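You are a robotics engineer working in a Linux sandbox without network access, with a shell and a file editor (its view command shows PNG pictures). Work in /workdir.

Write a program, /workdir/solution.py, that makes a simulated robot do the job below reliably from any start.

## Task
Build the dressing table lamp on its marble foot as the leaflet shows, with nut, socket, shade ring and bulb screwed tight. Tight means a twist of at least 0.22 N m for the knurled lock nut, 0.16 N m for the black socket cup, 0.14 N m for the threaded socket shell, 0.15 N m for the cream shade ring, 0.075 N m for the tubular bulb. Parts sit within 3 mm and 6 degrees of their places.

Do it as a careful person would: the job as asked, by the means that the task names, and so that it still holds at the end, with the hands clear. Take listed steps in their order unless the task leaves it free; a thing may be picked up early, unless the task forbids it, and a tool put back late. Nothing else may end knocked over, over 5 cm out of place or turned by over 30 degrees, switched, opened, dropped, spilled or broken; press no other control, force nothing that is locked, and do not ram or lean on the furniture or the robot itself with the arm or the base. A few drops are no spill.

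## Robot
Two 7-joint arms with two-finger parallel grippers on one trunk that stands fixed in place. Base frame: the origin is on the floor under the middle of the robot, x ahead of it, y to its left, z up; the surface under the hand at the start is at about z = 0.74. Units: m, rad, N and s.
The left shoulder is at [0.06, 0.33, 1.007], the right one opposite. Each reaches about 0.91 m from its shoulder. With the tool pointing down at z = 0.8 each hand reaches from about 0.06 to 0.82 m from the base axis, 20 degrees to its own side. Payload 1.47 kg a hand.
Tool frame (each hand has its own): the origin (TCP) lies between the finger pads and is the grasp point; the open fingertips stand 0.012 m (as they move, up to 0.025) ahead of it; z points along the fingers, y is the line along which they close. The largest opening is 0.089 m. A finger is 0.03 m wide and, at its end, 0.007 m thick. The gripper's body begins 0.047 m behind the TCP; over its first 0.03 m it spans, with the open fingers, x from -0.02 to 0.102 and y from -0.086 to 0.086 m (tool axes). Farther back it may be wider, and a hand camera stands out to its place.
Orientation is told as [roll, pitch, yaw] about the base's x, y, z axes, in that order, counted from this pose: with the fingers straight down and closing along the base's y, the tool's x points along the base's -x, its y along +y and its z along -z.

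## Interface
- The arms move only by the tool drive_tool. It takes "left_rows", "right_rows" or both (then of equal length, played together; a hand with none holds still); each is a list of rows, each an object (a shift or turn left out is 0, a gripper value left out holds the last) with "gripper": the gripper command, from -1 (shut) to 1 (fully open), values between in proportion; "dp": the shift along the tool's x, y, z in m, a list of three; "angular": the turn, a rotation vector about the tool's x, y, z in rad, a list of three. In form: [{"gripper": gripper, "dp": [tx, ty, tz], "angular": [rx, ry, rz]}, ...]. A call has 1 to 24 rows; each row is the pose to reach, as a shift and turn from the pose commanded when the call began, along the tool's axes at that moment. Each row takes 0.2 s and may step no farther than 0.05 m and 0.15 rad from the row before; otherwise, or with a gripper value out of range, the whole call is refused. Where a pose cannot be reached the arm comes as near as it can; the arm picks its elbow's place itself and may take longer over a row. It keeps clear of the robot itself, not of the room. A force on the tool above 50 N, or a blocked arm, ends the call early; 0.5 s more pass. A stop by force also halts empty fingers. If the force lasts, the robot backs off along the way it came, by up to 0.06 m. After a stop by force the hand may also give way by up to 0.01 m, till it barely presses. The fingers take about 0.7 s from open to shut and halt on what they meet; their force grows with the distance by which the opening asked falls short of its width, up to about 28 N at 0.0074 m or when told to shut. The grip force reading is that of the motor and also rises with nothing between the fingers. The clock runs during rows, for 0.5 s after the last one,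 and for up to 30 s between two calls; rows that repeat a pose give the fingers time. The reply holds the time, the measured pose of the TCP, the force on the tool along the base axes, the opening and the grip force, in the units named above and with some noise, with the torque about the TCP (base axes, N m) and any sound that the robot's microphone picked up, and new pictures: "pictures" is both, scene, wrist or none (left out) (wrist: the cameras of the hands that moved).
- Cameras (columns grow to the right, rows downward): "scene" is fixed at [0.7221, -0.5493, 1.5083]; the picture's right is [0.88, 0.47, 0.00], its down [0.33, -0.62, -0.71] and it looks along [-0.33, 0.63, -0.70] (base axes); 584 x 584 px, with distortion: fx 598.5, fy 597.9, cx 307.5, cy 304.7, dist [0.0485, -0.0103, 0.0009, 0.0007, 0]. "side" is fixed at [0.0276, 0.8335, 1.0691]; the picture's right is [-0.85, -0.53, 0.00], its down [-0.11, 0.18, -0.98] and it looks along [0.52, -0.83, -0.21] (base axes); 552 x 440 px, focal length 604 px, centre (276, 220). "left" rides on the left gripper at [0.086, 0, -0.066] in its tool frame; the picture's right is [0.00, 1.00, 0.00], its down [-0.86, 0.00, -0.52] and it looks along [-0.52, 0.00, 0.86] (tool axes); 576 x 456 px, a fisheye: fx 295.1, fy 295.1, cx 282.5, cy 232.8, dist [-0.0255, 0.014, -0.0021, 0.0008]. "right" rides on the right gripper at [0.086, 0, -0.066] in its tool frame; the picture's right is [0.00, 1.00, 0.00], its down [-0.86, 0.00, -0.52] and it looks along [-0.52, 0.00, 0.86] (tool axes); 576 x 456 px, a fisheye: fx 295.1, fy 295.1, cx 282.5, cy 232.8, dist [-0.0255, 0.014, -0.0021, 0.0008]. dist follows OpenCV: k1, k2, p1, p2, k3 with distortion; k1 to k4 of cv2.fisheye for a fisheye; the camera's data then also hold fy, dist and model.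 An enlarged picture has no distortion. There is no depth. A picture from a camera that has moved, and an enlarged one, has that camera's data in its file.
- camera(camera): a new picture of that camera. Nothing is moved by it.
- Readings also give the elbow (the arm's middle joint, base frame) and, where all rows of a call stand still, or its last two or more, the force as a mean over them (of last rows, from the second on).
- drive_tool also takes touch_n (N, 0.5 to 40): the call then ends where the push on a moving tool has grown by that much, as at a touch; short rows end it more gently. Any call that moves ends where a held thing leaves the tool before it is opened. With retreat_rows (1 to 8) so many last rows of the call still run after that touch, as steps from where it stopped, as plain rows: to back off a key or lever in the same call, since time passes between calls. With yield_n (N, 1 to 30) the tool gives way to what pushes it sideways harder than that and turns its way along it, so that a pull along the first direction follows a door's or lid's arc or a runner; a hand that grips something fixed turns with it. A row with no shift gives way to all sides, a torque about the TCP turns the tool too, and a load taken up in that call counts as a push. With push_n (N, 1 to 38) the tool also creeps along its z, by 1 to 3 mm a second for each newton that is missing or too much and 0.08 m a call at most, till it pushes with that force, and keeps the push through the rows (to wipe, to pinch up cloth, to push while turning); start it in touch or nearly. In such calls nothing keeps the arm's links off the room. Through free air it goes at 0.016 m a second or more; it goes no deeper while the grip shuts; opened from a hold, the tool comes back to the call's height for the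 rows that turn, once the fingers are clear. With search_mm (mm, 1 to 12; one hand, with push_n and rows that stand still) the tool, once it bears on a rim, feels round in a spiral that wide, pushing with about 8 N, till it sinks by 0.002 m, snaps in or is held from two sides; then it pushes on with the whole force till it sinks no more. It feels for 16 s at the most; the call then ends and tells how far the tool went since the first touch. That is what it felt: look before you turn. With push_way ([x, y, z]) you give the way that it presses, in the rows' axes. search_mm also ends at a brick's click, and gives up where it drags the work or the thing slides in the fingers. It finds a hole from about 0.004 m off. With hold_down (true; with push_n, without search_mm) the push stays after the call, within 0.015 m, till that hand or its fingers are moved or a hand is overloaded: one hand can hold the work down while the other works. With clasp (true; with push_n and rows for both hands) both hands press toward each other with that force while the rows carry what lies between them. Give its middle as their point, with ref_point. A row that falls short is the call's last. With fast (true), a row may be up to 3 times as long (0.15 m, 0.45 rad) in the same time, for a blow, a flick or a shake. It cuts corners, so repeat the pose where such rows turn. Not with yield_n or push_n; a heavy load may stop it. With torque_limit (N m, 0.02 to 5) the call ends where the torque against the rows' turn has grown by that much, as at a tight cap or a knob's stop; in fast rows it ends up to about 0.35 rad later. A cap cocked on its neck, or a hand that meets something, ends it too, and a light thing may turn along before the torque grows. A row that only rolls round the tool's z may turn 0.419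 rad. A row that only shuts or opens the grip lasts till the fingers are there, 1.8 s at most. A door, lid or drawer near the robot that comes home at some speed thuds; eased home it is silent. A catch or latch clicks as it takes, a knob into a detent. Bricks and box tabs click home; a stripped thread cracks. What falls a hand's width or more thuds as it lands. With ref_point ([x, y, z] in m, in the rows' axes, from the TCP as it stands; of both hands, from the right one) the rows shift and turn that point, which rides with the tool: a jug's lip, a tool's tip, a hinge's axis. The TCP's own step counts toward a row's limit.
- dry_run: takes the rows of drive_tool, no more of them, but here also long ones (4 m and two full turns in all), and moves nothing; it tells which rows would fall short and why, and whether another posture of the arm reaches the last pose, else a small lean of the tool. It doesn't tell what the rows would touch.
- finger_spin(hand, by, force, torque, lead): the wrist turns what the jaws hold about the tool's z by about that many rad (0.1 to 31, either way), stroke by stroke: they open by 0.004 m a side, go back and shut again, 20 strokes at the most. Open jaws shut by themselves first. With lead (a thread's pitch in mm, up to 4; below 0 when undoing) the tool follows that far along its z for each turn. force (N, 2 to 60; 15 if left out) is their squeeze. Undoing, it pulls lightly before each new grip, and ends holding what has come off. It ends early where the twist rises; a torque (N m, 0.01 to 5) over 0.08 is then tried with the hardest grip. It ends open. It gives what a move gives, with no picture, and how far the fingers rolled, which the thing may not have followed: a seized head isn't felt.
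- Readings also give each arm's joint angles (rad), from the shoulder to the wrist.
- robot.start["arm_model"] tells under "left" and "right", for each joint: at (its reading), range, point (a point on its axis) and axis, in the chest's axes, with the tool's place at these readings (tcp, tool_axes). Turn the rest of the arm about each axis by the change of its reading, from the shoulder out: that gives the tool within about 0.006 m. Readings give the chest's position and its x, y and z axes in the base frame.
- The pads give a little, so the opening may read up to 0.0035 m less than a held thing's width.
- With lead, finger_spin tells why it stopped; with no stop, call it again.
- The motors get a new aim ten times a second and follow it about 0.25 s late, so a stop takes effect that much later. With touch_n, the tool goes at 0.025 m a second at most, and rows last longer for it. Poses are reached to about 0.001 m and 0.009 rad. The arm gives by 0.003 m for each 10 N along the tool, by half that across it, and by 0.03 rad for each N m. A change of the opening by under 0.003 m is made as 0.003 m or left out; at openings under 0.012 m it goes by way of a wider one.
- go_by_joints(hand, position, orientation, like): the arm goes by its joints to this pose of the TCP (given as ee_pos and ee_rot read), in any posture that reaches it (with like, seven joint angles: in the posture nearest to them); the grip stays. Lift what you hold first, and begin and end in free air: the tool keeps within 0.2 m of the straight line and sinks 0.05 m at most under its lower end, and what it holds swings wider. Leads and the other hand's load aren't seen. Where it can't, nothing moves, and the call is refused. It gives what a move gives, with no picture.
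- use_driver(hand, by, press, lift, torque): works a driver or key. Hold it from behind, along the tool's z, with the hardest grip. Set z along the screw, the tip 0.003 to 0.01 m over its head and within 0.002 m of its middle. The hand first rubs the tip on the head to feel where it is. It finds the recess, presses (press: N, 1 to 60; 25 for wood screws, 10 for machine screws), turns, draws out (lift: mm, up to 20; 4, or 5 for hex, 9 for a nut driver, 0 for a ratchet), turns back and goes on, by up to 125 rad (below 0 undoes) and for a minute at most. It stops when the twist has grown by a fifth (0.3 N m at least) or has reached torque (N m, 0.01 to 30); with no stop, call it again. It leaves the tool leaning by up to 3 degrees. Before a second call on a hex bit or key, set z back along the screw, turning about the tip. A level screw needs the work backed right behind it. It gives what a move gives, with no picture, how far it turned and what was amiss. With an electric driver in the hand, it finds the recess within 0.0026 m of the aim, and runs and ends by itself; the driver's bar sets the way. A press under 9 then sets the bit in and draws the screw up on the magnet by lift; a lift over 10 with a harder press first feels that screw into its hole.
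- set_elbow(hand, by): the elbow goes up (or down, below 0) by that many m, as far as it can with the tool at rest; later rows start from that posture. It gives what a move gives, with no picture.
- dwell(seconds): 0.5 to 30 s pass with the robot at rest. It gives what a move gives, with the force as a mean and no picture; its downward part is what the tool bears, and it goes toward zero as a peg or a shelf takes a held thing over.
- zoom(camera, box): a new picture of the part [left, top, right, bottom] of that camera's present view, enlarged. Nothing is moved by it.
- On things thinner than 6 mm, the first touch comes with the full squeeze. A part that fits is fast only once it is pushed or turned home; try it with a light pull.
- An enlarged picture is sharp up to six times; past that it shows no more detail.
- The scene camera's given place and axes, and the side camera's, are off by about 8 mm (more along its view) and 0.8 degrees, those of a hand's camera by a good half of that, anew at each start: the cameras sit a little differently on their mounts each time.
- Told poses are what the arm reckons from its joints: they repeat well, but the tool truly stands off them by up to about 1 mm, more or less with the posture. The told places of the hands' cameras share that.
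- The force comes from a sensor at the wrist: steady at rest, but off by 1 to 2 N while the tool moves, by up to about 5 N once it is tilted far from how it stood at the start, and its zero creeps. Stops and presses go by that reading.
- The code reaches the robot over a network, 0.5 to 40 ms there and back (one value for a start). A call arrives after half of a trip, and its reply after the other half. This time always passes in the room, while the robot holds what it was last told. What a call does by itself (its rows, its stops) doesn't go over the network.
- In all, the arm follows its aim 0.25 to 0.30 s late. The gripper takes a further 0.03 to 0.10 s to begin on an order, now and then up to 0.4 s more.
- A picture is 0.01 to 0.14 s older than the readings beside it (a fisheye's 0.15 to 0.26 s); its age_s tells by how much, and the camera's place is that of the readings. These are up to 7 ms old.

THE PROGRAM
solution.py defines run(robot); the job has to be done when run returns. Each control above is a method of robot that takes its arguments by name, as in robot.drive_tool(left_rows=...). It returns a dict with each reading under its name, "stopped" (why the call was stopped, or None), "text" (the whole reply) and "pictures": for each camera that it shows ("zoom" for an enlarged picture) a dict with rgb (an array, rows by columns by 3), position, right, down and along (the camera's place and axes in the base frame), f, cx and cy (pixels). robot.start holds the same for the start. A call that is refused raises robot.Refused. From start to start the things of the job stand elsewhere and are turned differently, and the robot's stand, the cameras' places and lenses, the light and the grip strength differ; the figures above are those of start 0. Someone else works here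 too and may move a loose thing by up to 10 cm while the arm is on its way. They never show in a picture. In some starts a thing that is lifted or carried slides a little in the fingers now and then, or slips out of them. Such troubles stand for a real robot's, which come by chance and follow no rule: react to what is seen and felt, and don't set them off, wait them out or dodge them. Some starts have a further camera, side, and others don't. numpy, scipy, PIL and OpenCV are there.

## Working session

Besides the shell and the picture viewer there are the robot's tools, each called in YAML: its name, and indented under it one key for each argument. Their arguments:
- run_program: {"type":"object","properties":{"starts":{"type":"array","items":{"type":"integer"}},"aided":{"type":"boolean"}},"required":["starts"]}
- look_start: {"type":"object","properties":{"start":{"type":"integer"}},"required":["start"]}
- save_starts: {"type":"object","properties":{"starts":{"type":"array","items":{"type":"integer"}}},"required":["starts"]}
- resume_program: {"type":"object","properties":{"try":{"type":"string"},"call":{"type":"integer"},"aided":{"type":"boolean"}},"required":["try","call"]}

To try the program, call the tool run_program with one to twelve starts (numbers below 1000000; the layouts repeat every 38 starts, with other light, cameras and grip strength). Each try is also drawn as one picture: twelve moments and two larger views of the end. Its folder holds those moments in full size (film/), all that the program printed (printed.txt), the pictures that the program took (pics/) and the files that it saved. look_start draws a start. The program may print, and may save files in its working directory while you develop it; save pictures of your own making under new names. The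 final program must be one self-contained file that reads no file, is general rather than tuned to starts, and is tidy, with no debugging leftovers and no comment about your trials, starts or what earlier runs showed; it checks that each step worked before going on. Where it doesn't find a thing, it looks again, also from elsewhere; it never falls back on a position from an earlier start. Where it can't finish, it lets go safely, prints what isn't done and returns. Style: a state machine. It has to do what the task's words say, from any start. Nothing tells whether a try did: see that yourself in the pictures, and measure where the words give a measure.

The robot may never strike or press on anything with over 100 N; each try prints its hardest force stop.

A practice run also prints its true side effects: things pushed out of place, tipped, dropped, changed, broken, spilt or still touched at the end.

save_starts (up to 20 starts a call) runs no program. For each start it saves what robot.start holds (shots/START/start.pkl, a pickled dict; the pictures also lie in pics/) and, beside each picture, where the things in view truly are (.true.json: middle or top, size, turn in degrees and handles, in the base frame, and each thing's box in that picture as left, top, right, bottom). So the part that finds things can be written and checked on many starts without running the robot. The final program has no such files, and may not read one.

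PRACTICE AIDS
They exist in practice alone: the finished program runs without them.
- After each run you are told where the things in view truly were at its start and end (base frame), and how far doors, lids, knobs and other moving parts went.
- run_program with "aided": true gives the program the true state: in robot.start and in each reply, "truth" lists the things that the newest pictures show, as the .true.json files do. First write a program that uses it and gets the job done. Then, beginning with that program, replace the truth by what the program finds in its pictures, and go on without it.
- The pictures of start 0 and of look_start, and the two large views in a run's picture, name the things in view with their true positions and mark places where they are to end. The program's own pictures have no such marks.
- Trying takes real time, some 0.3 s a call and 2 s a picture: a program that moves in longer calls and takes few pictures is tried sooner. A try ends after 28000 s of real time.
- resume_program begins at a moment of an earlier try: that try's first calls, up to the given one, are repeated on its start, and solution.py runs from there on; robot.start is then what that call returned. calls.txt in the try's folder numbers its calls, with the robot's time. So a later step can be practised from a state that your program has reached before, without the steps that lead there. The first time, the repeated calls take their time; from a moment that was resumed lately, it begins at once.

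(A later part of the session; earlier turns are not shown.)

```bash
cd /workdir; cat src/a_base.py src/b_parts.py
```

```text
"""Builds the dressing table lamp with two arms and their hand cameras."""
from dataclasses import dataclass, field, replace
from enum import Enum, auto
from functools import cached_property, lru_cache
from itertools import islice, product

import cv2
import numpy as np
from scipy import ndimage
from scipy.spatial.transform import Rotation

UP = np.array([0.0, 0.0, 1.0])
TOOL_DOWN = np.diag([-1.0, 1.0, -1.0])
FULL_GAP = 0.089
TABLE_Z = 0.74
MAT_Z = TABLE_Z + 0.009
FOOT_Z = MAT_Z + 0.026


class Trouble(Exception):
    """A step did not work out and may be tried again."""


class Refusal(Trouble):
    """The robot refused a call, and nothing has moved."""


# ---------------------------------------------------------------- geometry

def unit(v):
    v = np.asarray(v, float)
    return v / np.maximum(np.linalg.norm(v, axis=-1, keepdims=True), 1e-12)


def turn(rotvec):
    return cv2.Rodrigues(np.asarray(rotvec, float))[0]


def turn_between(a, b):
    """Rotation vector that takes the frame a to the frame b, in a's axes."""
    return Rotation.from_matrix(a.T @ b).as_rotvec()


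def wrap(angle, period=2 * np.pi):
    return (angle + period / 2) % period - period / 2


def heading(yaw):
    return np.array([np.cos(yaw), np.sin(yaw), 0.0])


def frame_about(axis, towards=(1.0, 0.0, 0.0)):
    """A frame with z along axis and x as near to towards as it can be."""
    x = np.asarray(towards, float) - np.dot(towards, axis) * axis
    if np.linalg.norm(x) < 1e-6:
        x = np.cross(axis, (0.3, 0.9, 0.1))
    x = unit(x)
    return np.stack([x, np.cross(axis, x), axis], axis=1)


def tool_frame(yaw, lean=0.0, roll=0.0):
    """Tool axes: a positive lean lowers the camera's side, a roll tilts the closing line."""
    return turn(UP * yaw) @ turn((0, -lean, 0)) @ turn((roll, 0, 0)) @ TOOL_DOWN


def attitude_of(R):
    """The yaw, lean and roll of tool axes."""
    return np.array([np.arctan2(-R[1, 0], -R[0, 0]), -np.arcsin(np.clip(R[2, 0], -1, 1)),
                     np.arctan2(R[2, 1], -R[2, 2])])


def tip_reach(gap):
    """How far the fingertips stand ahead of the TCP: they swing on a linkage."""
    return np.sqrt(0.055 ** 2 - (gap / 2 - 0.009) ** 2) - 0.0295


@dataclass
class Pose:
    """A tool pose. The yaw is not wrapped, so it also tells how the wrist is wound."""
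    p: np.ndarray
    yaw: float
    lean: float = 0.0
    roll: float = 0.0

    @property
    def attitude(self):
        return np.array([self.yaw, self.lean, self.roll])

    @property
    def R(self):
        return tool_frame(*self.attitude)

    def shifted(self, by):
        return replace(self, p=self.p + by)

    def at_height(self, z):
        return self.shifted(UP * (z - self.p[2]))

    def backed(self, by):
        return self.shifted(-by * self.R[:, 2])

    def towards(self, other, s):
        return Pose(self.p + s * (other.p - self.p),
                    *self.attitude + s * (other.attitude - self.attitude))


class View:
    """A picture with its camera; error is the mount's shift and turn in the camera's axes."""

    def __init__(self, picture, error, hand=None, cast=0.0):
        self.rgb = picture.get("rgb")
        self.cast = cast
        self.blockers = [hand] if hand else []
        self.told_p = np.asarray(picture["position"], float)
        axes = np.stack([picture["right"], picture["down"], picture["along"]], axis=1)
        self.told_R = Rotation.from_matrix(axes).as_matrix()
        self.f = np.array([picture["f"], picture.get("fy", picture["f"])], float)
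        self.c = np.array([picture["cx"], picture["cy"]], float)
        self.fisheye = picture["dist"] if picture.get("model") == "fisheye" else None
        self.correct(error)

    def correct(self, error):
        self.p = self.told_p + self.told_R @ error[:3]
        self.R = self.told_R @ turn(error[3:])

    @cached_property
    def tones(self):
        """Smoothed logarithmic colours, so that edges count alike in light and shade."""
        return cv2.GaussianBlur(np.log(self.rgb.astype(np.float32) + 25), (0, 0), 0.9)

    def project(self, points):
        d = (np.asarray(points) - self.p) @ self.R
        if self.fisheye is None:
            return d[..., :2] / np.maximum(d[..., 2:], 1e-6) * self.f + self.c
        r = np.linalg.norm(d[..., :2], axis=-1, keepdims=True) + 1e-12
        a = np.arctan2(r, d[..., 2:])
        bent = a * np.polyval(np.r_[self.fisheye[::-1], 1.0], a * a)
        return d[..., :2] / r * bent * self.f + self.c

    def contains(self, pixels, margin=0):
        size = np.array(self.rgb.shape[1::-1]) - 1
        inside = np.all((pixels >= margin) & (pixels <= size - margin), axis=-1)
        if self.fisheye is not None:
            inside &= np.linalg.norm(pixels - self.c, axis=-1) < self.f[0]
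        return inside

    def shows(self, points, others=()):
        """Which points are in the picture, and behind neither the hand nor the other things."""
        shown = self.contains(self.project(points), 3)
        for blocker in [*self.blockers, *others]:
            shown[shown] = ~blocker.blocks(points[shown], self.p)
        return shown


# ---------------------------------------------------------------- shapes of the things

class Shape:
    """A turned shape: an outline of (radius, height) in mm, anticlockwise, and maybe a square.

    The grip is (width, low, high) in mm: the band that the fingers may close on.
    The square lists (half width, height) in mm, upwards along a peg, or once for a socket's mouth.
    The shape's own frame has its origin on the axis at half its height.
    """

    CELL = 0.0004

    def __init__(self, name, colour, outline, grip=(0, 0, 0), square=None, symmetric=False):
        self.name, self.colour, self.symmetric = name, colour, symmetric
        self.outline = np.array(outline, float) / 1000
        self.radius, self.height = self.outline.max(axis=0)
        self.outline[:, 1] -= self.height / 2
        self.square = square and np.array(square) / 1000 - [0, self.height / 2]
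        self.width, self.band = grip[0] / 1000, np.array(grip[1:]) / 1000 - self.height / 2
        self.size = np.hypot(self.radius, self.height / 2)
        run = np.roll(self.outline, -1, axis=0) - self.outline
        self.normals = unit(run[:, ::-1] * [1, -1])
        self.sharp = np.sum(self.normals * np.roll(self.normals, 1, axis=0), axis=1) < 0.82
        self.solid = self._raster()
        around = np.linspace(0, 2 * np.pi, 36, endpoint=False)
        rings = [self._at(r, z, around) for r, z in self.outline]
        self.pieces = [np.vstack(pair) for pair in zip(rings, rings[1:] + rings[:1])]
        rings += [self._at(*(start + share * way), around) for start, way in zip(self.outline, run)
                  if way[1] > 0.02 for share in np.linspace(0, 1, int(way[1] / 0.008))[1:-1]]
        if self.square is not None:
            corners = np.pi / 4 + np.arange(4) * np.pi / 2
            self.corners = [self._at(half * np.sqrt(2), z, corners) for half, z in self.square]
            self.pieces.append(np.vstack(self.corners))
            rings += self.corners
        self.points = np.vstack(rings)

    @staticmethod
    def _at(r, z, angle):
        return np.stack(np.broadcast_arrays(r * np.cos(angle), r * np.sin(angle), z), axis=-1)

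    def _raster(self):
        solid = np.zeros((int(self.height / self.CELL) + 5, int(self.radius / self.CELL) + 5),
                         np.uint8)
        cells = (self.outline + [0, self.height / 2]) / self.CELL + [0, 2]
        cv2.fillPoly(solid, [np.round(cells * 8).astype(np.int32)], 1, shift=3)
        return cv2.erode(solid, np.ones((3, 3), np.uint8)) > 0

    def blocks(self, points, eye):
        """Which points it hides from the eye."""
        way = unit(eye - points)
        hidden = np.linalg.norm(np.cross(points, way), axis=1) < self.size
        points, way = points[hidden], way[hidden]
        start = np.maximum(-np.sum(points * way, axis=1, keepdims=True) - self.size, 0.0008)
        steps = start + np.arange(0, 2 * self.size, 0.0007)
        walk = points[:, None] + steps[..., None] * way[:, None]
        rows = np.round((walk[..., 2] + self.height / 2) / self.CELL + 2).astype(int)
        columns = np.round(np.hypot(walk[..., 0], walk[..., 1]) / self.CELL).astype(int)
        hidden[hidden] = self.solid[np.clip(rows, 0, len(self.solid) - 1),
                                    np.minimum(columns, self.solid.shape[1] - 1)].any(axis=1)
        return hidden

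    def _square_edges(self, eye):
        """The ends of the square's edges that face the eye, and whether they are on an outline."""
        first = self.corners[0]
        if len(self.corners) == 1:
            yield from ((first[i - 1], first[i], True) for i in range(4))
        below = [eye[2] < first[0, 2]] * 4
        for low, high in zip(self.corners, self.corners[1:]):
            flanks = [np.cross(low[i] - low[i - 1], high[i] - low[i]) @ (eye - low[i]) > 0
                      for i in range(4)]
            for i in range(4):
                if flanks[i] or below[i]:
                    yield low[i - 1], low[i], flanks[i] != below[i]
                if flanks[i] or flanks[(i + 1) % 4]:
                    yield low[i], high[i], flanks[i] != flanks[(i + 1) % 4]
            below = flanks

    def edges(self, eye, spacing):
        """Points on the edges seen from eye: places, directions, and which lie on an outline."""
        places, directions, outer = [], [], []

        def line(a, b, is_outer):
            n = int(np.linalg.norm(b - a) / spacing + 0.5)
            places.append(a + (np.arange(n)[:, None] + 0.5) / max(n, 1) * (b - a))
            directions.append(np.tile(unit(b - a), (n, 1)))
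            outer.append(np.full(n, is_outer))

        far, side = np.hypot(eye[0], eye[1]) + 1e-9, np.arctan2(eye[1], eye[0])
        for i, (r, z) in enumerate(self.outline):
            (nr, nz), end = self.normals[i], self.outline[(i + 1) % len(self.outline)]
            grazing = (nr * r - nz * (eye[2] - z)) / (nr * far) if abs(nr) > 1e-6 else 2.0
            if abs(grazing) < 1 and nr > 0:
                for angle in side + np.arccos(grazing) * np.array([1, -1]):
                    line(self._at(r, z, angle), self._at(*end, angle), True)
            angle = side + np.linspace(0, 2 * np.pi, int(2 * np.pi * r / spacing), endpoint=False)
            facing = [n[0] * (far * np.cos(angle - side) - r) + n[1] * (eye[2] - z) > 0
                      for n in self.normals[[i - 1, i]]]
            rim = facing[0] != facing[1]
            keep = rim | (facing[0] & self.sharp[i])
            places.append(self._at(r, z, angle[keep]))
            directions.append(self._at(1, 0, angle[keep] + np.pi / 2))
            outer.append(rim[keep])
        if self.square is not None:
            for a, b, is_outer in self._square_edges(eye):
                line(a, b, is_outer)
        places, directions, outer = map(np.concatenate, (places, directions, outer))
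        seen = ~self.blocks(places, eye)
        return places[seen], directions[seen], outer[seen]


def bored(wall, bore):
    """An outline made of an outer wall, from bottom to top, and a countersunk bore."""
    top = wall[-1][1]
    return [(bore + 0.9, 0), *wall, (bore + 0.9, top), (bore, top - 0.9), (bore, 0.9)]


def tube(bore, radius, height):
    return [(bore, 0), (radius, 0), (radius, height), (bore, height)]


def barrel(radius, height):
    rise = np.arcsin(height / 2 / radius) * np.linspace(-1, 1, 9)
    return [(radius * np.cos(a), height / 2 + radius * np.sin(a)) for a in rise]


def bevelled(radius, height, bevel):
    return [(radius - bevel, 0), (radius, bevel), (radius, height - bevel), (radius - bevel, height)]


FOOT = Shape("marble foot", "white", [(0, 0), (70, 0), (70, 23), (67, 26), (5, 26), (5, 151.5),
                                      (3.7, 153), (0, 153)])
ROD_END = Shape("rod's end", "steel", [(0, 0), (5, 0), (5, 20.5), (3.7, 22), (0, 22)])
PLINTH = Shape("brass plinth", "brass", bored([(21, 0), (21, 8), (12, 12)], 5.4), (42, 0, 8))
BALL = Shape("teal ball", "teal", bored(barrel(26, 36), 5.4), (51, 16, 20), symmetric=True)
SPACER = Shape("brass spacer", "brass", bored(bevelled(12.5, 10, 0.9), 5.4), (25, 1, 9),
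               symmetric=True)
DRUM = Shape("walnut drum", "walnut", bored(bevelled(22, 18, 2), 5.4), (44, 2, 16), symmetric=True)
BEAD = Shape("pink bead", "pink", bored(barrel(18, 22), 5.4), (35.5, 9, 13), symmetric=True)
NUT = Shape("lock nut", "steel", tube(5.5, 13.4, 10), (28, 0, 10), symmetric=True)
CUP = Shape("socket cup", "black", [(5.9, 0), (12, 0), (12, 8), (16, 8), (16, 18), (12, 18),
                                    (12, 24), (0, 24), (0, 10), (5.2, 10)],
            (32, 8, 18), square=[(6.4, 24)])
CORE = Shape("porcelain core", "white", [(0, 13), (10.5, 13), (10.5, 39.2), (9.7, 40), (7.1, 40),
                                         (6.4, 39.3), (6.4, 25), (0, 25)],
             (21, 15, 39), square=[(4.7, 0), (6.1, 1.5), (6.1, 13)])
SHELL = Shape("socket shell", "black", [(12.7, 0), (16, 0), (16, 10), (13.4, 10), (13.4, 35),
                                        (12.4, 36), (8.6, 36), (7.8, 35.2), (7.8, 33), (11.3, 33),
                                        (11.3, 6), (12.7, 6)], (26.4, 12, 36))
DISH = Shape("gallery dish", "brass", [(14.4, 0), (28, 0), (28, 10), (25.8, 10), (25.8, 3),
                                       (14.4, 3)], (56, 0, 10))
RING = Shape("shade ring", "white", bored(bevelled(19.8, 19, 0.8), 14.1), (39.5, 0, 19),
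             symmetric=True)
BULB = Shape("bulb", "pearl", [(0, 0), (4.3, 0), (5.6, 2.2), (5.6, 20), (11, 29.3), (11, 58.6),
                               (10, 62.5), (7.5, 65.6), (4, 67.5), (0, 68)], (22, 33, 58))
CHIMNEY = Shape("glass chimney", "amber", tube(21.8, 24, 85), (48, 48, 76), symmetric=True)
CROWN = Shape("brass crown", "brass", [(0, 0), (19.2, 0), (20.4, 1.2), (20.4, 7), (25, 7),
                                       (25, 9.5), (7, 13), (7, 25), (4, 28), (0, 28)], (14, 14, 25))
WIDE_STAND = Shape("wide stand", "beech", tube(9, 16.1, 11), symmetric=True)
SLIM_STAND = Shape("slim stand", "beech", tube(6.5, 13, 15), symmetric=True)


@dataclass(frozen=True)
class Thread:
    """A thread's lead in m, the turns that it takes, and the twist to tighten it with in N m."""
    lead: float
    turns: float
    torque: float


@dataclass(frozen=True, eq=False)
class Step:
    """A step of the leaflet, in m.

    The part goes onto the shape that centres it, till its underside is at seat above the mat.
    The fingertips stay at least tips above its underside.
    """
    shape: Shape
    onto: Shape
    seat: float
    tips: float
    thread: Thread = None

    @property
    def home(self):
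        """The height of the part's middle in the finished lamp."""
        return MAT_Z + self.seat + self.shape.height / 2

    @property
    def rest(self):
        """The height of the part's middle once it is put on, before any screwing."""
        return self.home + (self.thread.lead * self.thread.turns if self.thread else 0)


LEAFLET = [Step(PLINTH, ROD_END, 0.026, 0.001),
           Step(BALL, ROD_END, 0.038, 0.006),
           Step(SPACER, ROD_END, 0.074, 0.001),
           Step(DRUM, ROD_END, 0.084, 0.004),
           Step(SPACER, ROD_END, 0.102, 0.001),
           Step(BEAD, ROD_END, 0.112, 0.003),
           Step(NUT, ROD_END, 0.134, 0.001, Thread(0.001, 6, 0.27)),
           Step(CUP, ROD_END, 0.145, 0.008, Thread(0.001, 3, 0.2)),
           Step(CORE, CUP, 0.156, 0.015),
           Step(SHELL, CORE, 0.164, 0.012, Thread(0.0015, 3, 0.175)),
           Step(DISH, SHELL, 0.174, 0.001),
           Step(RING, SHELL, 0.177, 0.01, Thread(0.002, 3, 0.185)),
           Step(BULB, RING, 0.181, 0.034, Thread(0.0025, 2, 0.095)),
           Step(CHIMNEY, DISH, 0.177, 0.05),
           Step(CROWN, CHIMNEY, 0.255, 0.0145)]
STANDS = [WIDE_STAND, SLIM_STAND]


@dataclass(eq=False)
class Thing:
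    """A shape at a place: p is its middle, R its axes, match how well the pictures bear it out."""
    shape: Shape
    p: np.ndarray
    R: np.ndarray = field(default_factory=lambda: np.eye(3))
    match: float = 0.0

    @property
    def axis(self):
        """Its upward axis; either end may count as the top of a symmetric thing."""
        return self.R[:, 2] * (-1 if self.shape.symmetric and self.R[2, 2] < 0 else 1)

    @property
    def tilt(self):
        return np.arccos(np.clip(self.axis[2], -1, 1))

    @property
    def is_flat(self):
        """Whether it stands level on one of its ends."""
        return abs(self.R[2, 2]) > 0.997

    @property
    def points(self):
        return self.p + self.shape.points @ self.R.T

    @property
    def pieces(self):
        """Sets of points whose convex hulls make it up."""
        return [self.p + piece @ self.R.T for piece in self.shape.pieces]

    def overlaps(self, other):
        return np.linalg.norm((self.p - other.p)[:2]) < max(self.shape.radius, other.shape.radius)

    def carried(self, tool):
        """Where it is in the room, if it is given in the frame of a tool at that pose."""
        return Thing(self.shape, tool.p + tool.R @ self.p, tool.R @ self.R, self.match)

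    def seen_from(self, tool):
        return Thing(self.shape, (self.p - tool.p) @ tool.R, tool.R.T @ self.R, self.match)

    def moved(self, shift=0.0, rotvec=(0, 0, 0)):
        return Thing(self.shape, self.p + shift, turn(rotvec) @ self.R, self.match)

    def aligned(self, axis):
        """Turned by the least angle till its own z runs along the axis."""
        return Thing(self.shape, self.p, frame_about(axis, self.R[:, 0]), self.match)

    def edges(self, view, spacing):
        places, directions, outer = self.shape.edges((view.p - self.p) @ self.R, spacing)
        return self.p + places @ self.R.T, directions @ self.R.T, outer

    def blocks(self, points, eye):
        return self.shape.blocks((points - self.p) @ self.R, (eye - self.p) @ self.R)

    def cover(self, view):
        """The pixels that it covers, holes included."""
        mask = np.zeros(view.rgb.shape[:2], np.uint8)
        for piece in self.pieces:
            pixels = np.clip(view.project(piece), -4000, 4000)
            cv2.fillConvexPoly(mask, cv2.convexHull(np.round(pixels).astype(np.int32)), 1)
        return mask > 0


# ---------------------------------------------------------------- fitting shapes to edges

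class EdgeTrace:
    """What a picture shows across each edge of a thing, within reach (m) to either side."""

    def __init__(self, thing, view, reach, others=()):
        places, directions, outer = thing.edges(view, max(0.0012, thing.shape.size / 22))
        pixels = view.project(places)
        keep = view.shows(places, others)
        self.share_seen = keep.mean()
        self.places, pixels = places[keep], pixels[keep]
        along = view.project(self.places + 1e-4 * directions[keep]) - pixels
        self.scale = view.f[0] / np.linalg.norm(thing.p - view.p)
        self.weight = (np.where(outer[keep], 1.0, 0.5)
                       * np.minimum(np.linalg.norm(along, axis=1) / (0.5e-4 * self.scale), 1.0))
        along = unit(along)
        normal = along[:, ::-1] * [1, -1]
        self.slope = np.stack([np.sum((view.project(self.places + 1e-4 * e) - pixels) * normal, 1)
                               for e in np.eye(3)], axis=1) / (1e-4 * self.scale)
        grain = max(0.7, 0.00012 * self.scale)
        steps = grain * np.arange(-int(reach * self.scale / grain) - 3,
                                  int(reach * self.scale / grain) + 4)
        self.offsets = steps[2:-2] / self.scale
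        self.strength = np.zeros((len(pixels), len(self.offsets)))
        self.peaks = np.zeros_like(self.strength) + self.offsets
        if len(pixels):
            self._read(view, pixels[:, None] + steps[:, None] * normal[:, None],
                       2 * grain * along[:, None])

    def _read(self, view, grid, along):
        left, middle, right = (
            cv2.remap(view.tones, (grid + k * along).astype(np.float32), None, cv2.INTER_LINEAR,
                      borderMode=cv2.BORDER_REPLICATE) for k in (-1, 0, 1))
        tones = (left + middle + right) / 3
        step = np.linalg.norm(tones[:, 2:] - tones[:, :-2], axis=2)
        skew = np.linalg.norm(right - left, axis=2)[:, 2:-2] / 2
        before, at, after = step[:, :-2], step[:, 1:-1], step[:, 2:]
        crest = (at >= before) & (at > after)
        self.strength = crest * at ** 2 / (at ** 2 + 0.05 ** 2 + 2 * skew ** 2)
        bend = np.minimum(before - 2 * at + after, -1e-6)
        self.peaks += crest * (before - after) / (2 * bend) * (self.offsets[1] - self.offsets[0])

    def pull(self, moved, width):
        """For each edge point, where the picture's edge lies, and how much that counts."""
        near = self.strength ** 2 * np.exp(-0.5 * ((self.peaks - moved[:, None]) / width) ** 2)
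        total = near.sum(axis=1) + 1e-9
        return (near * self.peaks).sum(axis=1) / total, self.weight * total / (total + 0.3)

    def match(self, width=0.0005):
        if not len(self.weight):
            return 0.0
        near = self.strength * np.exp(-0.5 * (self.peaks / width) ** 2)
        return float(np.average(near.max(axis=1), weights=self.weight + 1e-9)
                     * min(1.0, self.share_seen / 0.4))


def fit(thing, views, reach=0.004, slack=(0.02,) * 3 + (0.5,) * 3, axes=np.eye(3), others=(),
        mount_error=None):
    """Moves the thing till its edges lie on those in the views.

    slack tells how far it may well shift along and turn about the given axes.
    With mount_error, that array is fitted too, and the views are corrected by it.
    """
    spread = np.r_[slack, [] if mount_error is None else [0.01] * 3 + [0.02] * 3]
    stiffness, gone = (0.0008 / spread) ** 2, np.zeros(len(spread))
    widths = [w for w in (0.004, 0.002, 0.001) if w < reach] + [0.0005, 0.0003]
    for width in widths:
        traces = [EdgeTrace(thing, view, 3 * width, others) for view in views]
        slopes = []
        for trace, view in zip(traces, views):
            columns = [trace.slope @ axes, np.cross(trace.places - thing.p, trace.slope) @ axes]
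            if mount_error is not None:
                columns += [-trace.slope @ view.R,
                            -np.cross(trace.places - view.p, trace.slope) @ view.R]
            slopes.append(np.hstack(columns))
        jac, x = np.vstack(slopes), np.zeros(len(spread))
        for _ in range(8):
            pulls = [trace.pull(slope @ x, width) for trace, slope in zip(traces, slopes)]
            goal, weight = (np.concatenate(column) for column in zip(*pulls))
            hold = stiffness * (width / 0.0005)
            x = np.linalg.solve(jac.T @ (weight[:, None] * jac) + np.diag(hold),
                                jac.T @ (weight * goal) - hold * gone)
        gone += x
        thing = thing.moved(axes @ x[:3], axes @ x[3:6])
        if mount_error is not None:
            mount_error += x[6:]
            for view in views:
                view.correct(mount_error)
    thing.match = np.mean([EdgeTrace(thing, view, 0.0015, others).match() for view in views])
    return thing
```

```bash
cd /workdir; cat src/c_sight.py src/c_tell.py src/d_arm.py
```

```text
# ---------------------------------------------------------------- the table seen from above

WOOD_HUE, MAT_HUE = np.array([0.11, -0.22]), np.array([-0.135, 0.06])
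CELL = 0.002
CORNER = np.array([0.06, -0.72])
CELLS = CORNER + CELL * np.moveaxis(np.indices((470, 720)), 0, -1)


def cell_of(points):
    cells = np.round((points[..., :2] - CORNER) / CELL).astype(int)
    return (np.clip(cells[..., 0], 0, CELLS.shape[0] - 1),
            np.clip(cells[..., 1], 0, CELLS.shape[1] - 1))


def disc(radius):
    width = 2 * round(radius / CELL) + 1
    return cv2.getStructuringElement(cv2.MORPH_ELLIPSE, (width, width))


def grown(mask, by):
    """The mask widened by that much, or narrowed if it is below zero."""
    if by < 0:
        return ~grown(~mask, -by)
    return cv2.distanceTransform((~mask).astype(np.uint8), cv2.DIST_L2, 5) * CELL <= by


def patches(mask):
    """The connected patches of a mask, the largest first."""
    labels, n = ndimage.label(mask)
    sizes = np.bincount(labels.ravel())[1:]
    return [labels == i + 1 for i in np.argsort(-sizes)[:40]]


def filled(mask, outline=cv2.convexHull):
    """The area inside an outline drawn round the mask."""
    area = np.zeros(mask.shape, np.uint8)
    if mask.any():
        corners = outline(cv2.findNonZero(mask.astype(np.uint8)))
        cv2.fillConvexPoly(area, np.round(corners * 8.0).astype(np.int32), 1, shift=3)
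    return area > 0


def hue_of(tones):
    """How much redder and how much bluer than green: shade leaves that as it is."""
    return tones[..., [0, 2]] - tones[..., [1]]


def unlike(tones, ground):
    """Where the hue differs from that of the ground round about, or the brightness sharply."""
    looks = np.dstack([hue_of(tones), tones[..., 1]])
    weight = cv2.blur(ground.astype(np.float32), (41, 41))[..., None]
    usual = cv2.blur(looks * ground[..., None], (41, 41)) + 0.02 * np.median(looks[ground], axis=0)
    off = looks - usual / (weight + 0.02)
    sharp = cv2.morphologyEx(tones[..., 1], cv2.MORPH_GRADIENT, disc(0.003)) > 0.25
    return ((np.hypot(off[..., 0], off[..., 1]) > 0.085) | (off[..., 2] > 0.4)
            | (sharp & (off[..., 2] < -0.3)))


class PlanView:
    """A wide picture laid on the table: where it shows mat, bare ground and other things."""

    def __init__(self, view):
        places = np.dstack([CELLS, np.full(CELLS.shape[:2], MAT_Z)])
        self.view, self.pixels = view, view.project(places).astype(np.float32)
        self.seen = view.shows(places)
        tones = cv2.remap(view.tones, self.pixels, None, cv2.INTER_LINEAR)
        hue, light = hue_of(tones), tones[..., 1]
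        warmth = hue[..., 0] - hue[..., 1]
        wood = self._like(hue, light, self.seen & (warmth > np.percentile(warmth[self.seen], 85) - 0.12))
        self.cast = np.median(hue[wood], axis=0) - WOOD_HUE
        mat = self._like(hue, light, np.linalg.norm(hue - self.cast - MAT_HUE, axis=2) < 0.06)
        self.mat = filled(patches(grown(grown(mat, -0.002), 0.002))[0])
        broad = [p for p in patches(grown(wood, -0.004)) if p.sum() * CELL ** 2 > 0.003]
        self.table = filled(self.mat | grown(np.any(broad, axis=0), 0.004))
        odd = np.where(self.mat, unlike(tones, mat & self.mat), unlike(tones, wood & ~self.mat))
        border = grown(self.mat, 0.007) & ~grown(self.mat, -0.003)
        odd &= self.seen & grown(self.table, -0.004) & ~border
        odd = ndimage.binary_fill_holes(grown(grown(odd, 0.006), -0.006))
        self.odd = grown(grown(odd, -0.004), 0.004)
        self.bare = self.seen & self.table & ~self.odd

    def _like(self, hue, light, sample):
        """The cells that look like most of the sample, in light or half shade."""
        sample = sample & self.seen & (light > np.log(90))
        if sample.sum() * CELL ** 2 < 0.01:
            raise Trouble("the mat and the table are not in view")
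        return (self.seen & (np.linalg.norm(hue - np.median(hue[sample], axis=0), axis=2) < 0.11)
                & (np.abs(light - np.median(light[sample]) + 0.1) < 0.45))

    def covered(self, thing):
        """The cells that the thing hides in this picture."""
        mask = thing.cover(self.view).astype(np.uint8)
        return cv2.remap(mask, self.pixels, None, cv2.INTER_NEAREST) > 0


# ---------------------------------------------------------------- telling things apart

def axes_at(*tilts):
    """Directions about 15 degrees apart at these tilts (degrees)."""
    return [np.sin(tilt) * heading(yaw) + np.cos(tilt) * UP for tilt in np.radians(tilts)
            for yaw in np.linspace(0, 2 * np.pi, 1 + int(24 * np.sin(tilt)), endpoint=False)]


STANDING, ANY_WAY = [UP, -UP], axes_at(*range(0, 181, 15))
# Ranges, as middle and spread, of a material's hue and of its lightness against its surroundings.
GLARE = ((-0.01, -0.09, 0.95), (0.07, 0.12, 0.4))
COLOURS = {"brass": [((0.1, -0.42, 0.0), (0.17, 0.28, 2.0)), GLARE],
           "teal": [((-0.6, 0.02, 0.0), (0.35, 0.15, 2.0))],
           "walnut": [((0.15, -0.08, -0.4), (0.15, 0.12, 1.0))],
           "pink": [((0.2, 0.06, 0.2), (0.17, 0.09, 1.0))],
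           "steel": [((-0.04, 0.02, 0.2), (0.11, 0.1, 2.0))],
           "black": [((-0.03, 0.02, -0.6), (0.09, 0.09, 0.9))],
           "white": [((-0.01, -0.04, 0.25), (0.1, 0.11, 0.75))],
           "pearl": [((0.03, -0.11, 0.1), (0.13, 0.16, 0.7))],
           "amber": [((0.22, -0.37, -0.1), (0.16, 0.28, 1.0))],
           "beech": [((0.06, -0.19, 0.3), (0.09, 0.09, 1.0))]}


@lru_cache(maxsize=None)
def sketch(shape, slant, distance):
    eye = distance * np.array([np.sin(slant), 0, np.cos(slant)])
    return shape.edges(eye, max(0.002, shape.size / 12))


def resting(thing, eye, level):
    """The thing, slid along the line of sight till its lowest point is at that level."""
    sight = (eye - thing.p) / (eye - thing.p)[2]
    return thing.moved(sight * (level - thing.points[:, 2].min()))


def unsteadiness(thing, ground):
    """How deep it sinks into the ground, and how far its middle lies outside what it rests on."""
    points = thing.points
    levels = [ground[cell_of(points + 0.003 * heading(yaw))] for yaw in np.arange(4) * np.pi / 2]
    sunk = max(0.0, np.max(np.min(levels, axis=0) - points[:, 2]))
    gaps = points[:, 2] - np.max(levels, axis=0)
    support = cv2.convexHull(np.float32(1000 * points[gaps < max(gaps.min(), 0) + 0.002, :2]))
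    outside = -cv2.pointPolygonTest(support, (1000 * thing.p[:2]).tolist(), True) / 1000
    return sunk + max(0.0, gaps.min()) + max(0.0, outside)


class Search:
    """Slides sketches of shapes over a picture's edges, up to span from a point."""

    PIXEL = 0.0009
    WAYS = 8

    def __init__(self, view, point, span, size):
        self.eye, self.point = view.p, point
        self.far = np.linalg.norm(point - view.p)
        self.axes = frame_about(unit(point - view.p))
        self.span, self.size = int(span / self.PIXEL), int(1.3 * size / self.PIXEL)
        half = self.span + self.size
        grid = (np.moveaxis(np.indices((4 * half + 1,) * 2), 0, -1) / 2 - half) * self.PIXEL
        tones = cv2.remap(view.tones, view.project(point + grid @ self.axes[:, :2].T).astype(
            np.float32), None, cv2.INTER_LINEAR, borderMode=cv2.BORDER_REPLICATE)
        du, dv = np.gradient(cv2.GaussianBlur(tones, (0, 0), 0.8), axis=(0, 1))
        maps = []
        for way in np.arange(self.WAYS) * np.pi / self.WAYS:
            across = np.sum((dv * np.cos(way) - du * np.sin(way)) ** 2, axis=2)
            along = np.sum((du * np.cos(way) + dv * np.sin(way)) ** 2, axis=2)
            strength = (across / (across + 0.04 ** 2 + 4 * along)).astype(np.float32)
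            maps.append(cv2.GaussianBlur(strength, (0, 0), 1.5)[::2, ::2])
        self.windows = np.lib.stride_tricks.sliding_window_view(
            np.array(maps), (2 * self.span + 1,) * 2, axis=(1, 2))

    def place(self, shape, axis, level):
        """Where the shape fits best, with its axis that way and resting at that level."""
        back = -self.axes[:, 2]
        R = frame_about(axis, back)
        rise = level - np.min(shape.points @ R[2]) - self.point[2]
        far = self.far - rise / back[2]
        slant = np.arccos(np.clip(axis @ back, -1, 1))
        places, directions, outer = sketch(shape, round(slant * 16) / 16,
                                           1.25 ** round(np.log(far) / np.log(1.25)))
        places, directions = (v @ R.T @ self.axes for v in (places, directions))
        at = places[:, :2] / (far + places[:, 2:]) * self.far / self.PIXEL
        u, v = np.clip(np.round(at).astype(int) + self.size, 0, 2 * self.size).T
        way = np.round(np.arctan2(directions[:, 1], directions[:, 0]) * self.WAYS / np.pi)
        weight = np.where(outer, 1, 0.5).astype(np.float32)
        scores = np.tensordot(weight / weight.sum(), self.windows[way.astype(int) % self.WAYS, u, v], 1)
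        shift = (np.array(np.unravel_index(scores.argmax(), scores.shape)) - self.span) * self.PIXEL
        p = self.eye + self.axes @ np.r_[shift, self.far] * far / self.far
        return Thing(shape, p, R, float(scores.max()))


def best_spin(thing, views, others=()):
    """The thing, turned about its axis so that its square fits best."""
    if thing.shape.square is None:
        return thing
    spins = [thing.moved(0, thing.R[:, 2] * angle) for angle in np.radians(np.arange(0, 90, 6))]
    return max(spins, key=lambda spin: sum(EdgeTrace(spin, view, 0.0015, others).match()
                                           for view in views))


def refine(thing, view, level, others=()):
    """Fits a thing to one picture, on the footing that it rests at that level."""
    sight = frame_about(unit(view.p - thing.p))
    for reach in (0.004, 0.002):
        thing = resting(thing, view.p, level)
        if reach < 0.004:
            thing = best_spin(thing, [view], others)
        slack = (0.02, 0.02, 0.0002) + ((1e-5,) * 3 if thing.is_flat else (0.3,) * 3)
        thing = fit(thing, [view], reach, slack, sight, others)
        if thing.is_flat:
            thing = thing.aligned(UP * np.sign(thing.R[2, 2]))
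    return thing


def off_colour(thing, view):
    """By how many spreads its colour in the picture lies outside the ranges of its material."""
    sight = frame_about(unit(thing.p - view.p))
    across = np.linspace(-1, 1, 21) * thing.shape.size
    behind = thing.p + np.array(list(product(across, across, across[-1:]))) @ sight.T
    tones = cv2.remap(view.tones, view.project(behind)[None].astype(np.float32), None,
                      cv2.INTER_LINEAR, borderMode=cv2.BORDER_REPLICATE)[0]
    on = thing.blocks(behind, view.p)
    if on.all() or not on.any():
        return 1.0
    seen = np.r_[np.median(hue_of(tones[on]), axis=0) - view.cast,
                 np.median(tones[on, 1]) - np.median(tones[~on, 1])]
    return max(0.0, min(np.linalg.norm((seen - middle) / spread) - 1
                        for middle, spread in COLOURS[thing.shape.colour]))


def doubt(thing, view, ground):
    """What speaks against a thing whose edges fit; a bulb seen end on looks like any disc."""
    is_on_rim = thing.shape.height < 0.02 and thing.tilt > 1.2
    is_end_on = thing.shape is BULB and abs(thing.axis @ unit(view.p - thing.p)) > 0.96
    return (0.25 * off_colour(thing, view) + min(0.2, 25 * unsteadiness(thing, ground))
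            + 0.08 * is_on_rim + 0.25 * is_end_on)


def recognise(view, point, shapes, axes, ground, others=(), span=0.03):
    """The likeliest of these shapes near the point, each with its axis along one of the axes."""
    search = Search(view, point, span, max(shape.size for shape in shapes))
    guesses = []
    for shape in shapes:
        placed = [search.place(shape, axis, ground[cell_of(point)]) for axis in axes
                  if axis[2] > -0.01 or not shape.symmetric]
        guesses += sorted(placed, key=lambda thing: -thing.match)[:5]
    guesses.sort(key=lambda thing: 0.1 * off_colour(thing, view) - thing.match)
    found = [refine(guess, view, level, others) for guess in guesses[:4 + len(axes) // 25]
             for level in np.unique(ground[cell_of(guess.p + 1.5 * (guess.points - guess.p))])]
    for thing in found:
        thing.match -= doubt(thing, view, ground)
    return sorted(found, key=lambda thing: -thing.match)


# ---------------------------------------------------------------- the arms

def hand_boxes(gap):
    """Corners of boxes round the gripper: first four for the fingers, last two for the camera."""
    side, tip = 500 * gap, 1000 * tip_reach(gap)
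    finger = np.array([[(-15, 0, -38), (15, 7, 0)], [(-11, 0, -45), (11, 13, -10)],
                       [(-12, 0, -60), (12, 27, -36)], [(-10, 0, -90), (10, 48, -56)]])
    fingers = [(box + [0, side, tip]) * [1, sign, 1] for box in finger for sign in (1, -1)]
    body = [[(-22, -52, -80), (30, 52, -45)], [(-58, -52, -180), (38, 52, -80)],
            [(30, -8, -125), (80, 8, -92)], [(76, -14, -95), (104, 14, -65)]]
    return np.sort(np.concatenate([fingers, body]), axis=1) / 1000


@lru_cache(maxsize=None)
def hand_points(gap):
    """Points on the fingers' ends, and on the rest of the gripper, in the tool's frame."""
    def skin(boxes, spacing):
        points = []
        for low, high in boxes:
            lines = [np.linspace(a, b, int((b - a) / spacing) + 2) for a, b in zip(low, high)]
            grid = np.stack(np.meshgrid(*lines), axis=-1).reshape(-1, 3)
            points.append(grid[((grid == low) | (grid == high)).any(axis=1)])
        return np.vstack(points)

    boxes = hand_boxes(gap)
    return skin(boxes[:4], 0.005), skin(boxes[4:], 0.015)


@dataclass
class Hand:
    """A gripper as it stood for a picture."""
    p: np.ndarray
    R: np.ndarray
    gap: float

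    def blocks(self, points, eye):
        eye, way = (eye - self.p) @ self.R, (points - eye) @ self.R + 1e-9
        hidden = np.zeros(len(points), bool)
        for low, high in hand_boxes(self.gap)[:-2]:
            a, b = (low - 0.0015 - eye) / way, (high + 0.0015 - eye) / way
            enters, leaves = np.minimum(a, b).max(axis=1), np.maximum(a, b).min(axis=1)
            hidden |= (enters < leaves) & (enters > 0) & (enters < 0.9)
        return hidden


class Kinematics:
    """An arm's chain, to tell in advance what it reaches in an easy posture."""

    def __init__(self, model, chest):
        self.at = np.array(model["at"])
        self.limits = np.array(model["range"])
        self.points = np.array(model["point"]) + chest
        self.axes = unit(model["axis"])
        self.tcp = np.array(model["tcp"]) + chest
        self.tool = Rotation.from_matrix(np.array(model["tool_axes"]).T).as_matrix()
        self.shoulder = self.points[0]
        self.sense = np.sign(self.axes[0, 2])

    def forward(self, q):
        R, t, points, axes = np.eye(3), np.zeros(3), [], []
        for point, axis, angle in zip(self.points, self.axes, q - self.at):
            points.append(R @ point + t)
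            axes.append(R @ axis)
            step = turn(axis * angle)
            t, R = t + R @ (point - step @ point), R @ step
        return R @ self.tcp + t, R @ self.tool, np.array(points), np.array(axes)

    def bearing(self, p):
        return np.arctan2(p[1] - self.shoulder[1], p[0] - self.shoulder[0])

    def pose_at(self, p, yaw, lean=0.0, roll=0.0):
        """The pose with that yaw, by whole turns, which leaves the wrist nearest to its middle."""
        middle = self.bearing(p) + np.pi
        return Pose(p, middle + wrap(yaw - middle), lean, roll)

    def solve(self, pose, margin=0.12):
        """Joint angles for the pose with the elbow up, or None if near a limit."""
        R, bearing = pose.R, self.bearing(pose.p)
        q = np.array([self.sense * bearing, 0.3, 0, 1.8, 0, 1.0,
                      self.sense * (bearing + np.pi - pose.yaw)])
        low, high = self.limits[:, 0] + margin, self.limits[:, 1] - margin
        low[3] = 0.62
        for i in range(30):
            q = np.clip(q, low, high)
            p_now, R_now, points, axes = self.forward(q)
            miss = np.r_[pose.p - p_now, 0.3 * cv2.Rodrigues(R @ R_now.T)[0].ravel()]
            if i > 5 and np.linalg.norm(miss) < 5e-4:
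                return q
            jac = np.vstack([np.cross(axes, p_now - points).T, 0.3 * axes.T])
            inverse = jac.T @ np.linalg.inv(jac @ jac.T + 1e-4 * np.eye(6))
            step = inverse @ miss
            if i < 20:
                step -= (np.eye(7) - inverse @ jac)[:, 2] * 0.5 * q[2]
            q = q + step * min(1.0, 0.4 / (np.abs(step).max() + 1e-9))
        return None


def strain(q):
    """How near a posture is to a stretched or folded arm, or to a straight or wound-up wrist."""
    return np.maximum([1.1 - q[3], q[3] - 2.55, 0.45 - abs(q[5]), abs(q[6]) - 2.7], 0).sum()


class Arm:
    """One arm with its gripper and hand camera."""

    def __init__(self, robot, side, readings):
        self.robot, self.side, self.readings = robot, side, readings
        self.chain = Kinematics(robot.start["arm_model"][side], robot.start["chest position"])
        self.lens = {k: v for k, v in robot.start["pictures"][side].items() if k != "rgb"}
        self.mount_error = np.zeros(6)
        self.cast = 0.0
        self.load = self.commanded = None
        self.outwards = np.sign(self.chain.shoulder[1])
        self.home = self.chain.pose_at(np.array([0.3, 0.52 * self.outwards, 1.1]), np.pi)
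        told = View(self.lens, self.mount_error)
        self.mount_p, self.mount_R = self.R.T @ (told.p - self.p), self.R.T @ told.R

    def call(self, control, **arguments):
        try:
            reply = getattr(self.robot, control)(**arguments)
        except self.robot.Refused as refusal:
            raise Refusal(f"{control} was refused: {refusal}") from None
        self.readings.update(reply)
        if reply.get("stopped"):
            self.commanded = None
        if self.load and not self.is_holding:
            raise Trouble(f"the {self.load.shape.name} has slipped out of the fingers")
        return reply

    def read(self, name):
        return np.array(self.readings[f"{self.side}_{name}"], float)

    @property
    def p(self):
        return self.read("ee_pos")

    @property
    def R(self):
        return Rotation.from_euler("xyz", self.read("ee_rot")).as_matrix() @ TOOL_DOWN

    @property
    def gap(self):
        return float(self.read("finger_gap"))

    @property
    def pose(self):
        yaw, lean, roll = attitude_of(self.R)
        wound = (self.chain.bearing(self.p) + np.pi
                 - self.chain.sense * self.read("joint angles")[6])
        return Pose(self.p, wound + wrap(yaw - wound), lean, roll)

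    @property
    def is_home(self):
        return np.linalg.norm(self.p - self.home.p) < 0.02

    @property
    def is_holding(self):
        return bool(self.load) and self.gap > 0.004

    @property
    def aim(self):
        """The commanded pose, from which rows count; the measured one where it is not known."""
        return self.commanded or self.pose

    def drive(self, rows, **options):
        return self.call("drive_tool", **{f"{self.side}_rows": rows}, **options)

    def move(self, goal, step=0.04, **options):
        """Goes straight to the goal. Returns whether a touch that was asked for stopped it."""
        start = self.aim
        angle = np.abs(goal.attitude - start.attitude).sum()
        n = int(max(np.linalg.norm(goal.p - start.p) / step, angle / 0.125)) + 1
        path = [start.towards(goal, (i + 1) / n) for i in range(n)]
        if "touch_n" not in options:
            path += [goal] * 2
        for first in range(0, len(path), 24):
            p, R, poses = self.aim.p, self.aim.R, path[first:first + 24]
            rows = [{"dp": (R.T @ (way.p - p)).tolist(), "angular": turn_between(R, way.R).tolist()}
                    for way in poses]
            self.commanded = None
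            stopped = self.drive(rows, **options)["stopped"]
            if stopped and "as much as was asked" in stopped:
                way = goal.p - start.p
                self.commanded = start.towards(goal, (self.p - start.p) @ way / (way @ way + 1e-12))
                return True
            if stopped:
                raise Trouble(stopped)
            self.commanded = poses[-1]
        if np.linalg.norm(goal.p - self.p) > (0.015 if options else 0.006):
            self.commanded = None
            raise Trouble(f"the {self.side} arm fell short")
        return False

    def set_gap(self, gap):
        self.drive([{"gripper": 2 * min(gap / FULL_GAP, 1.0) - 1}])

    def swing(self, pose):
        """Goes to the pose by the joints, into the easy posture."""
        q = self.chain.solve(pose)
        if q is None:
            raise Trouble(f"the {self.side} arm does not reach there")
        self.commanded = None
        self._swing(pose.p, pose.R, q, splits=2)
        self.commanded = pose

    def spin(self, **arguments):
        self.commanded = None
        return self.call("finger_spin", hand=self.side, **arguments)

    def _swing(self, p, R, q, splits):
        angles = Rotation.from_matrix(R @ TOOL_DOWN).as_euler("xyz")
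        try:
            stopped = self.call("go_by_joints", hand=self.side, position=p.tolist(),
                                orientation=angles.tolist(), like=q.tolist())["stopped"]
        except Refusal:
            if not splits:
                raise
            halfway = (self.read("joint angles") + q) / 2
            self._swing(*self.chain.forward(halfway)[:2], halfway, splits - 1)
            self._swing(p, R, q, splits - 1)
        else:
            if stopped:
                raise Trouble(stopped)

    def route(self, goal, relief, gap, care):
        """Poses over the start, on the way and over the goal, as low as leaves room, if any."""
        start = self.pose
        points = np.vstack([*hand_points(round(gap, 3)),
                            *([self.load.points] if self.load else [])])

        def is_free(a, b):
            way = np.linspace(a, b, int(np.abs(a - b).max() / 0.04) + 2)
            return all(relief.passes(self.chain, q, points, care) for q in way)

        def over(pose):
            for rise in np.arange(0, 0.36, 0.025):
                raised = pose.shifted(UP * rise)
                q = self.chain.solve(raised)
                if q is not None and relief.passes(self.chain, q, points, care):
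                    yield raised, q

        first, last = list(over(start)), list(over(goal))
        drift = self.read("joint angles") - first[0][1] if first else 0
        if np.abs(drift).max() > 0.5:
            first = [(pose, q + drift) for pose, q in first]
        pairs = sorted(product(first, last), key=lambda pair: (
            max(pair[0][0].p[2], pair[1][0].p[2]), -min(pair[0][0].p[2], pair[1][0].p[2])))
        for (a, qa), (b, qb) in pairs:
            if is_free(qa, qb):
                return [a, b]
        halfway = start.towards(goal, 0.5)
        for inwards in (0.0, 0.2, 0.4):
            via = halfway.shifted(inwards * (self.chain.shoulder - halfway.p)).at_height(1.16)
            q = self.chain.solve(via)
            ends = [next((pose for pose, at in poses if is_free(at, q)), None)
                    for poses in (first, last) if q is not None]
            if ends and all(ends):
                return [ends[0], via, ends[1]]
        return None

    def travel(self, goal, relief, gap=None):
        """Goes up, over and down to the goal; the fingers take the gap before coming down."""
        routes = (self.route(goal, relief, max(gap or 0, self.gap), care) for care in (2, 1, 0))
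        first, *rest = next(filter(None, routes), [None])
        if first is None:
            raise Trouble(f"there is no free way for the {self.side} arm")
        if first.p[2] > self.p[2] + 0.005:
            self.move(first)
        for pose in rest:
            self.swing(pose)
        if gap and abs(gap - self.gap) > 0.002:
            self.set_gap(gap)
        self.move(goal)

    def camera_at(self, p, R):
        """The hand camera as it stands with the tool at p, R, without a picture."""
        axes = R @ self.mount_R
        lens = dict(self.lens, position=p + R @ self.mount_p,
                    right=axes[:, 0], down=axes[:, 1], along=axes[:, 2])
        return View(lens, self.mount_error)

    def view(self, picture):
        return View(picture, self.mount_error, Hand(self.p, self.R, self.gap), self.cast)

    def plan_view(self):
        plan = PlanView(self.view(self.call("camera", camera=self.side)["pictures"][self.side]))
        self.cast = plan.cast
        return plan

    def zoom(self, centre, radius):
        """An enlarged picture of the ball of that radius about centre."""
        camera = self.camera_at(self.p, self.R)
        across = frame_about(unit(centre - camera.p))
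        around = np.linspace(0, 2 * np.pi, 12, endpoint=False)
        rim = centre + radius * np.stack([np.cos(around), np.sin(around)], 1) @ across[:, :2].T
        pixels = camera.project(rim)
        size = np.array(self.robot.start["pictures"][self.side]["rgb"].shape[1::-1])
        low = np.clip(pixels.min(0), 0, size - 24).astype(int)
        high = np.clip(pixels.max(0), low + 24, size).astype(int)
        reply = self.call("zoom", camera=self.side, box=[*low.tolist(), *high.tolist()])
        return self.view(reply["pictures"]["zoom"])
```

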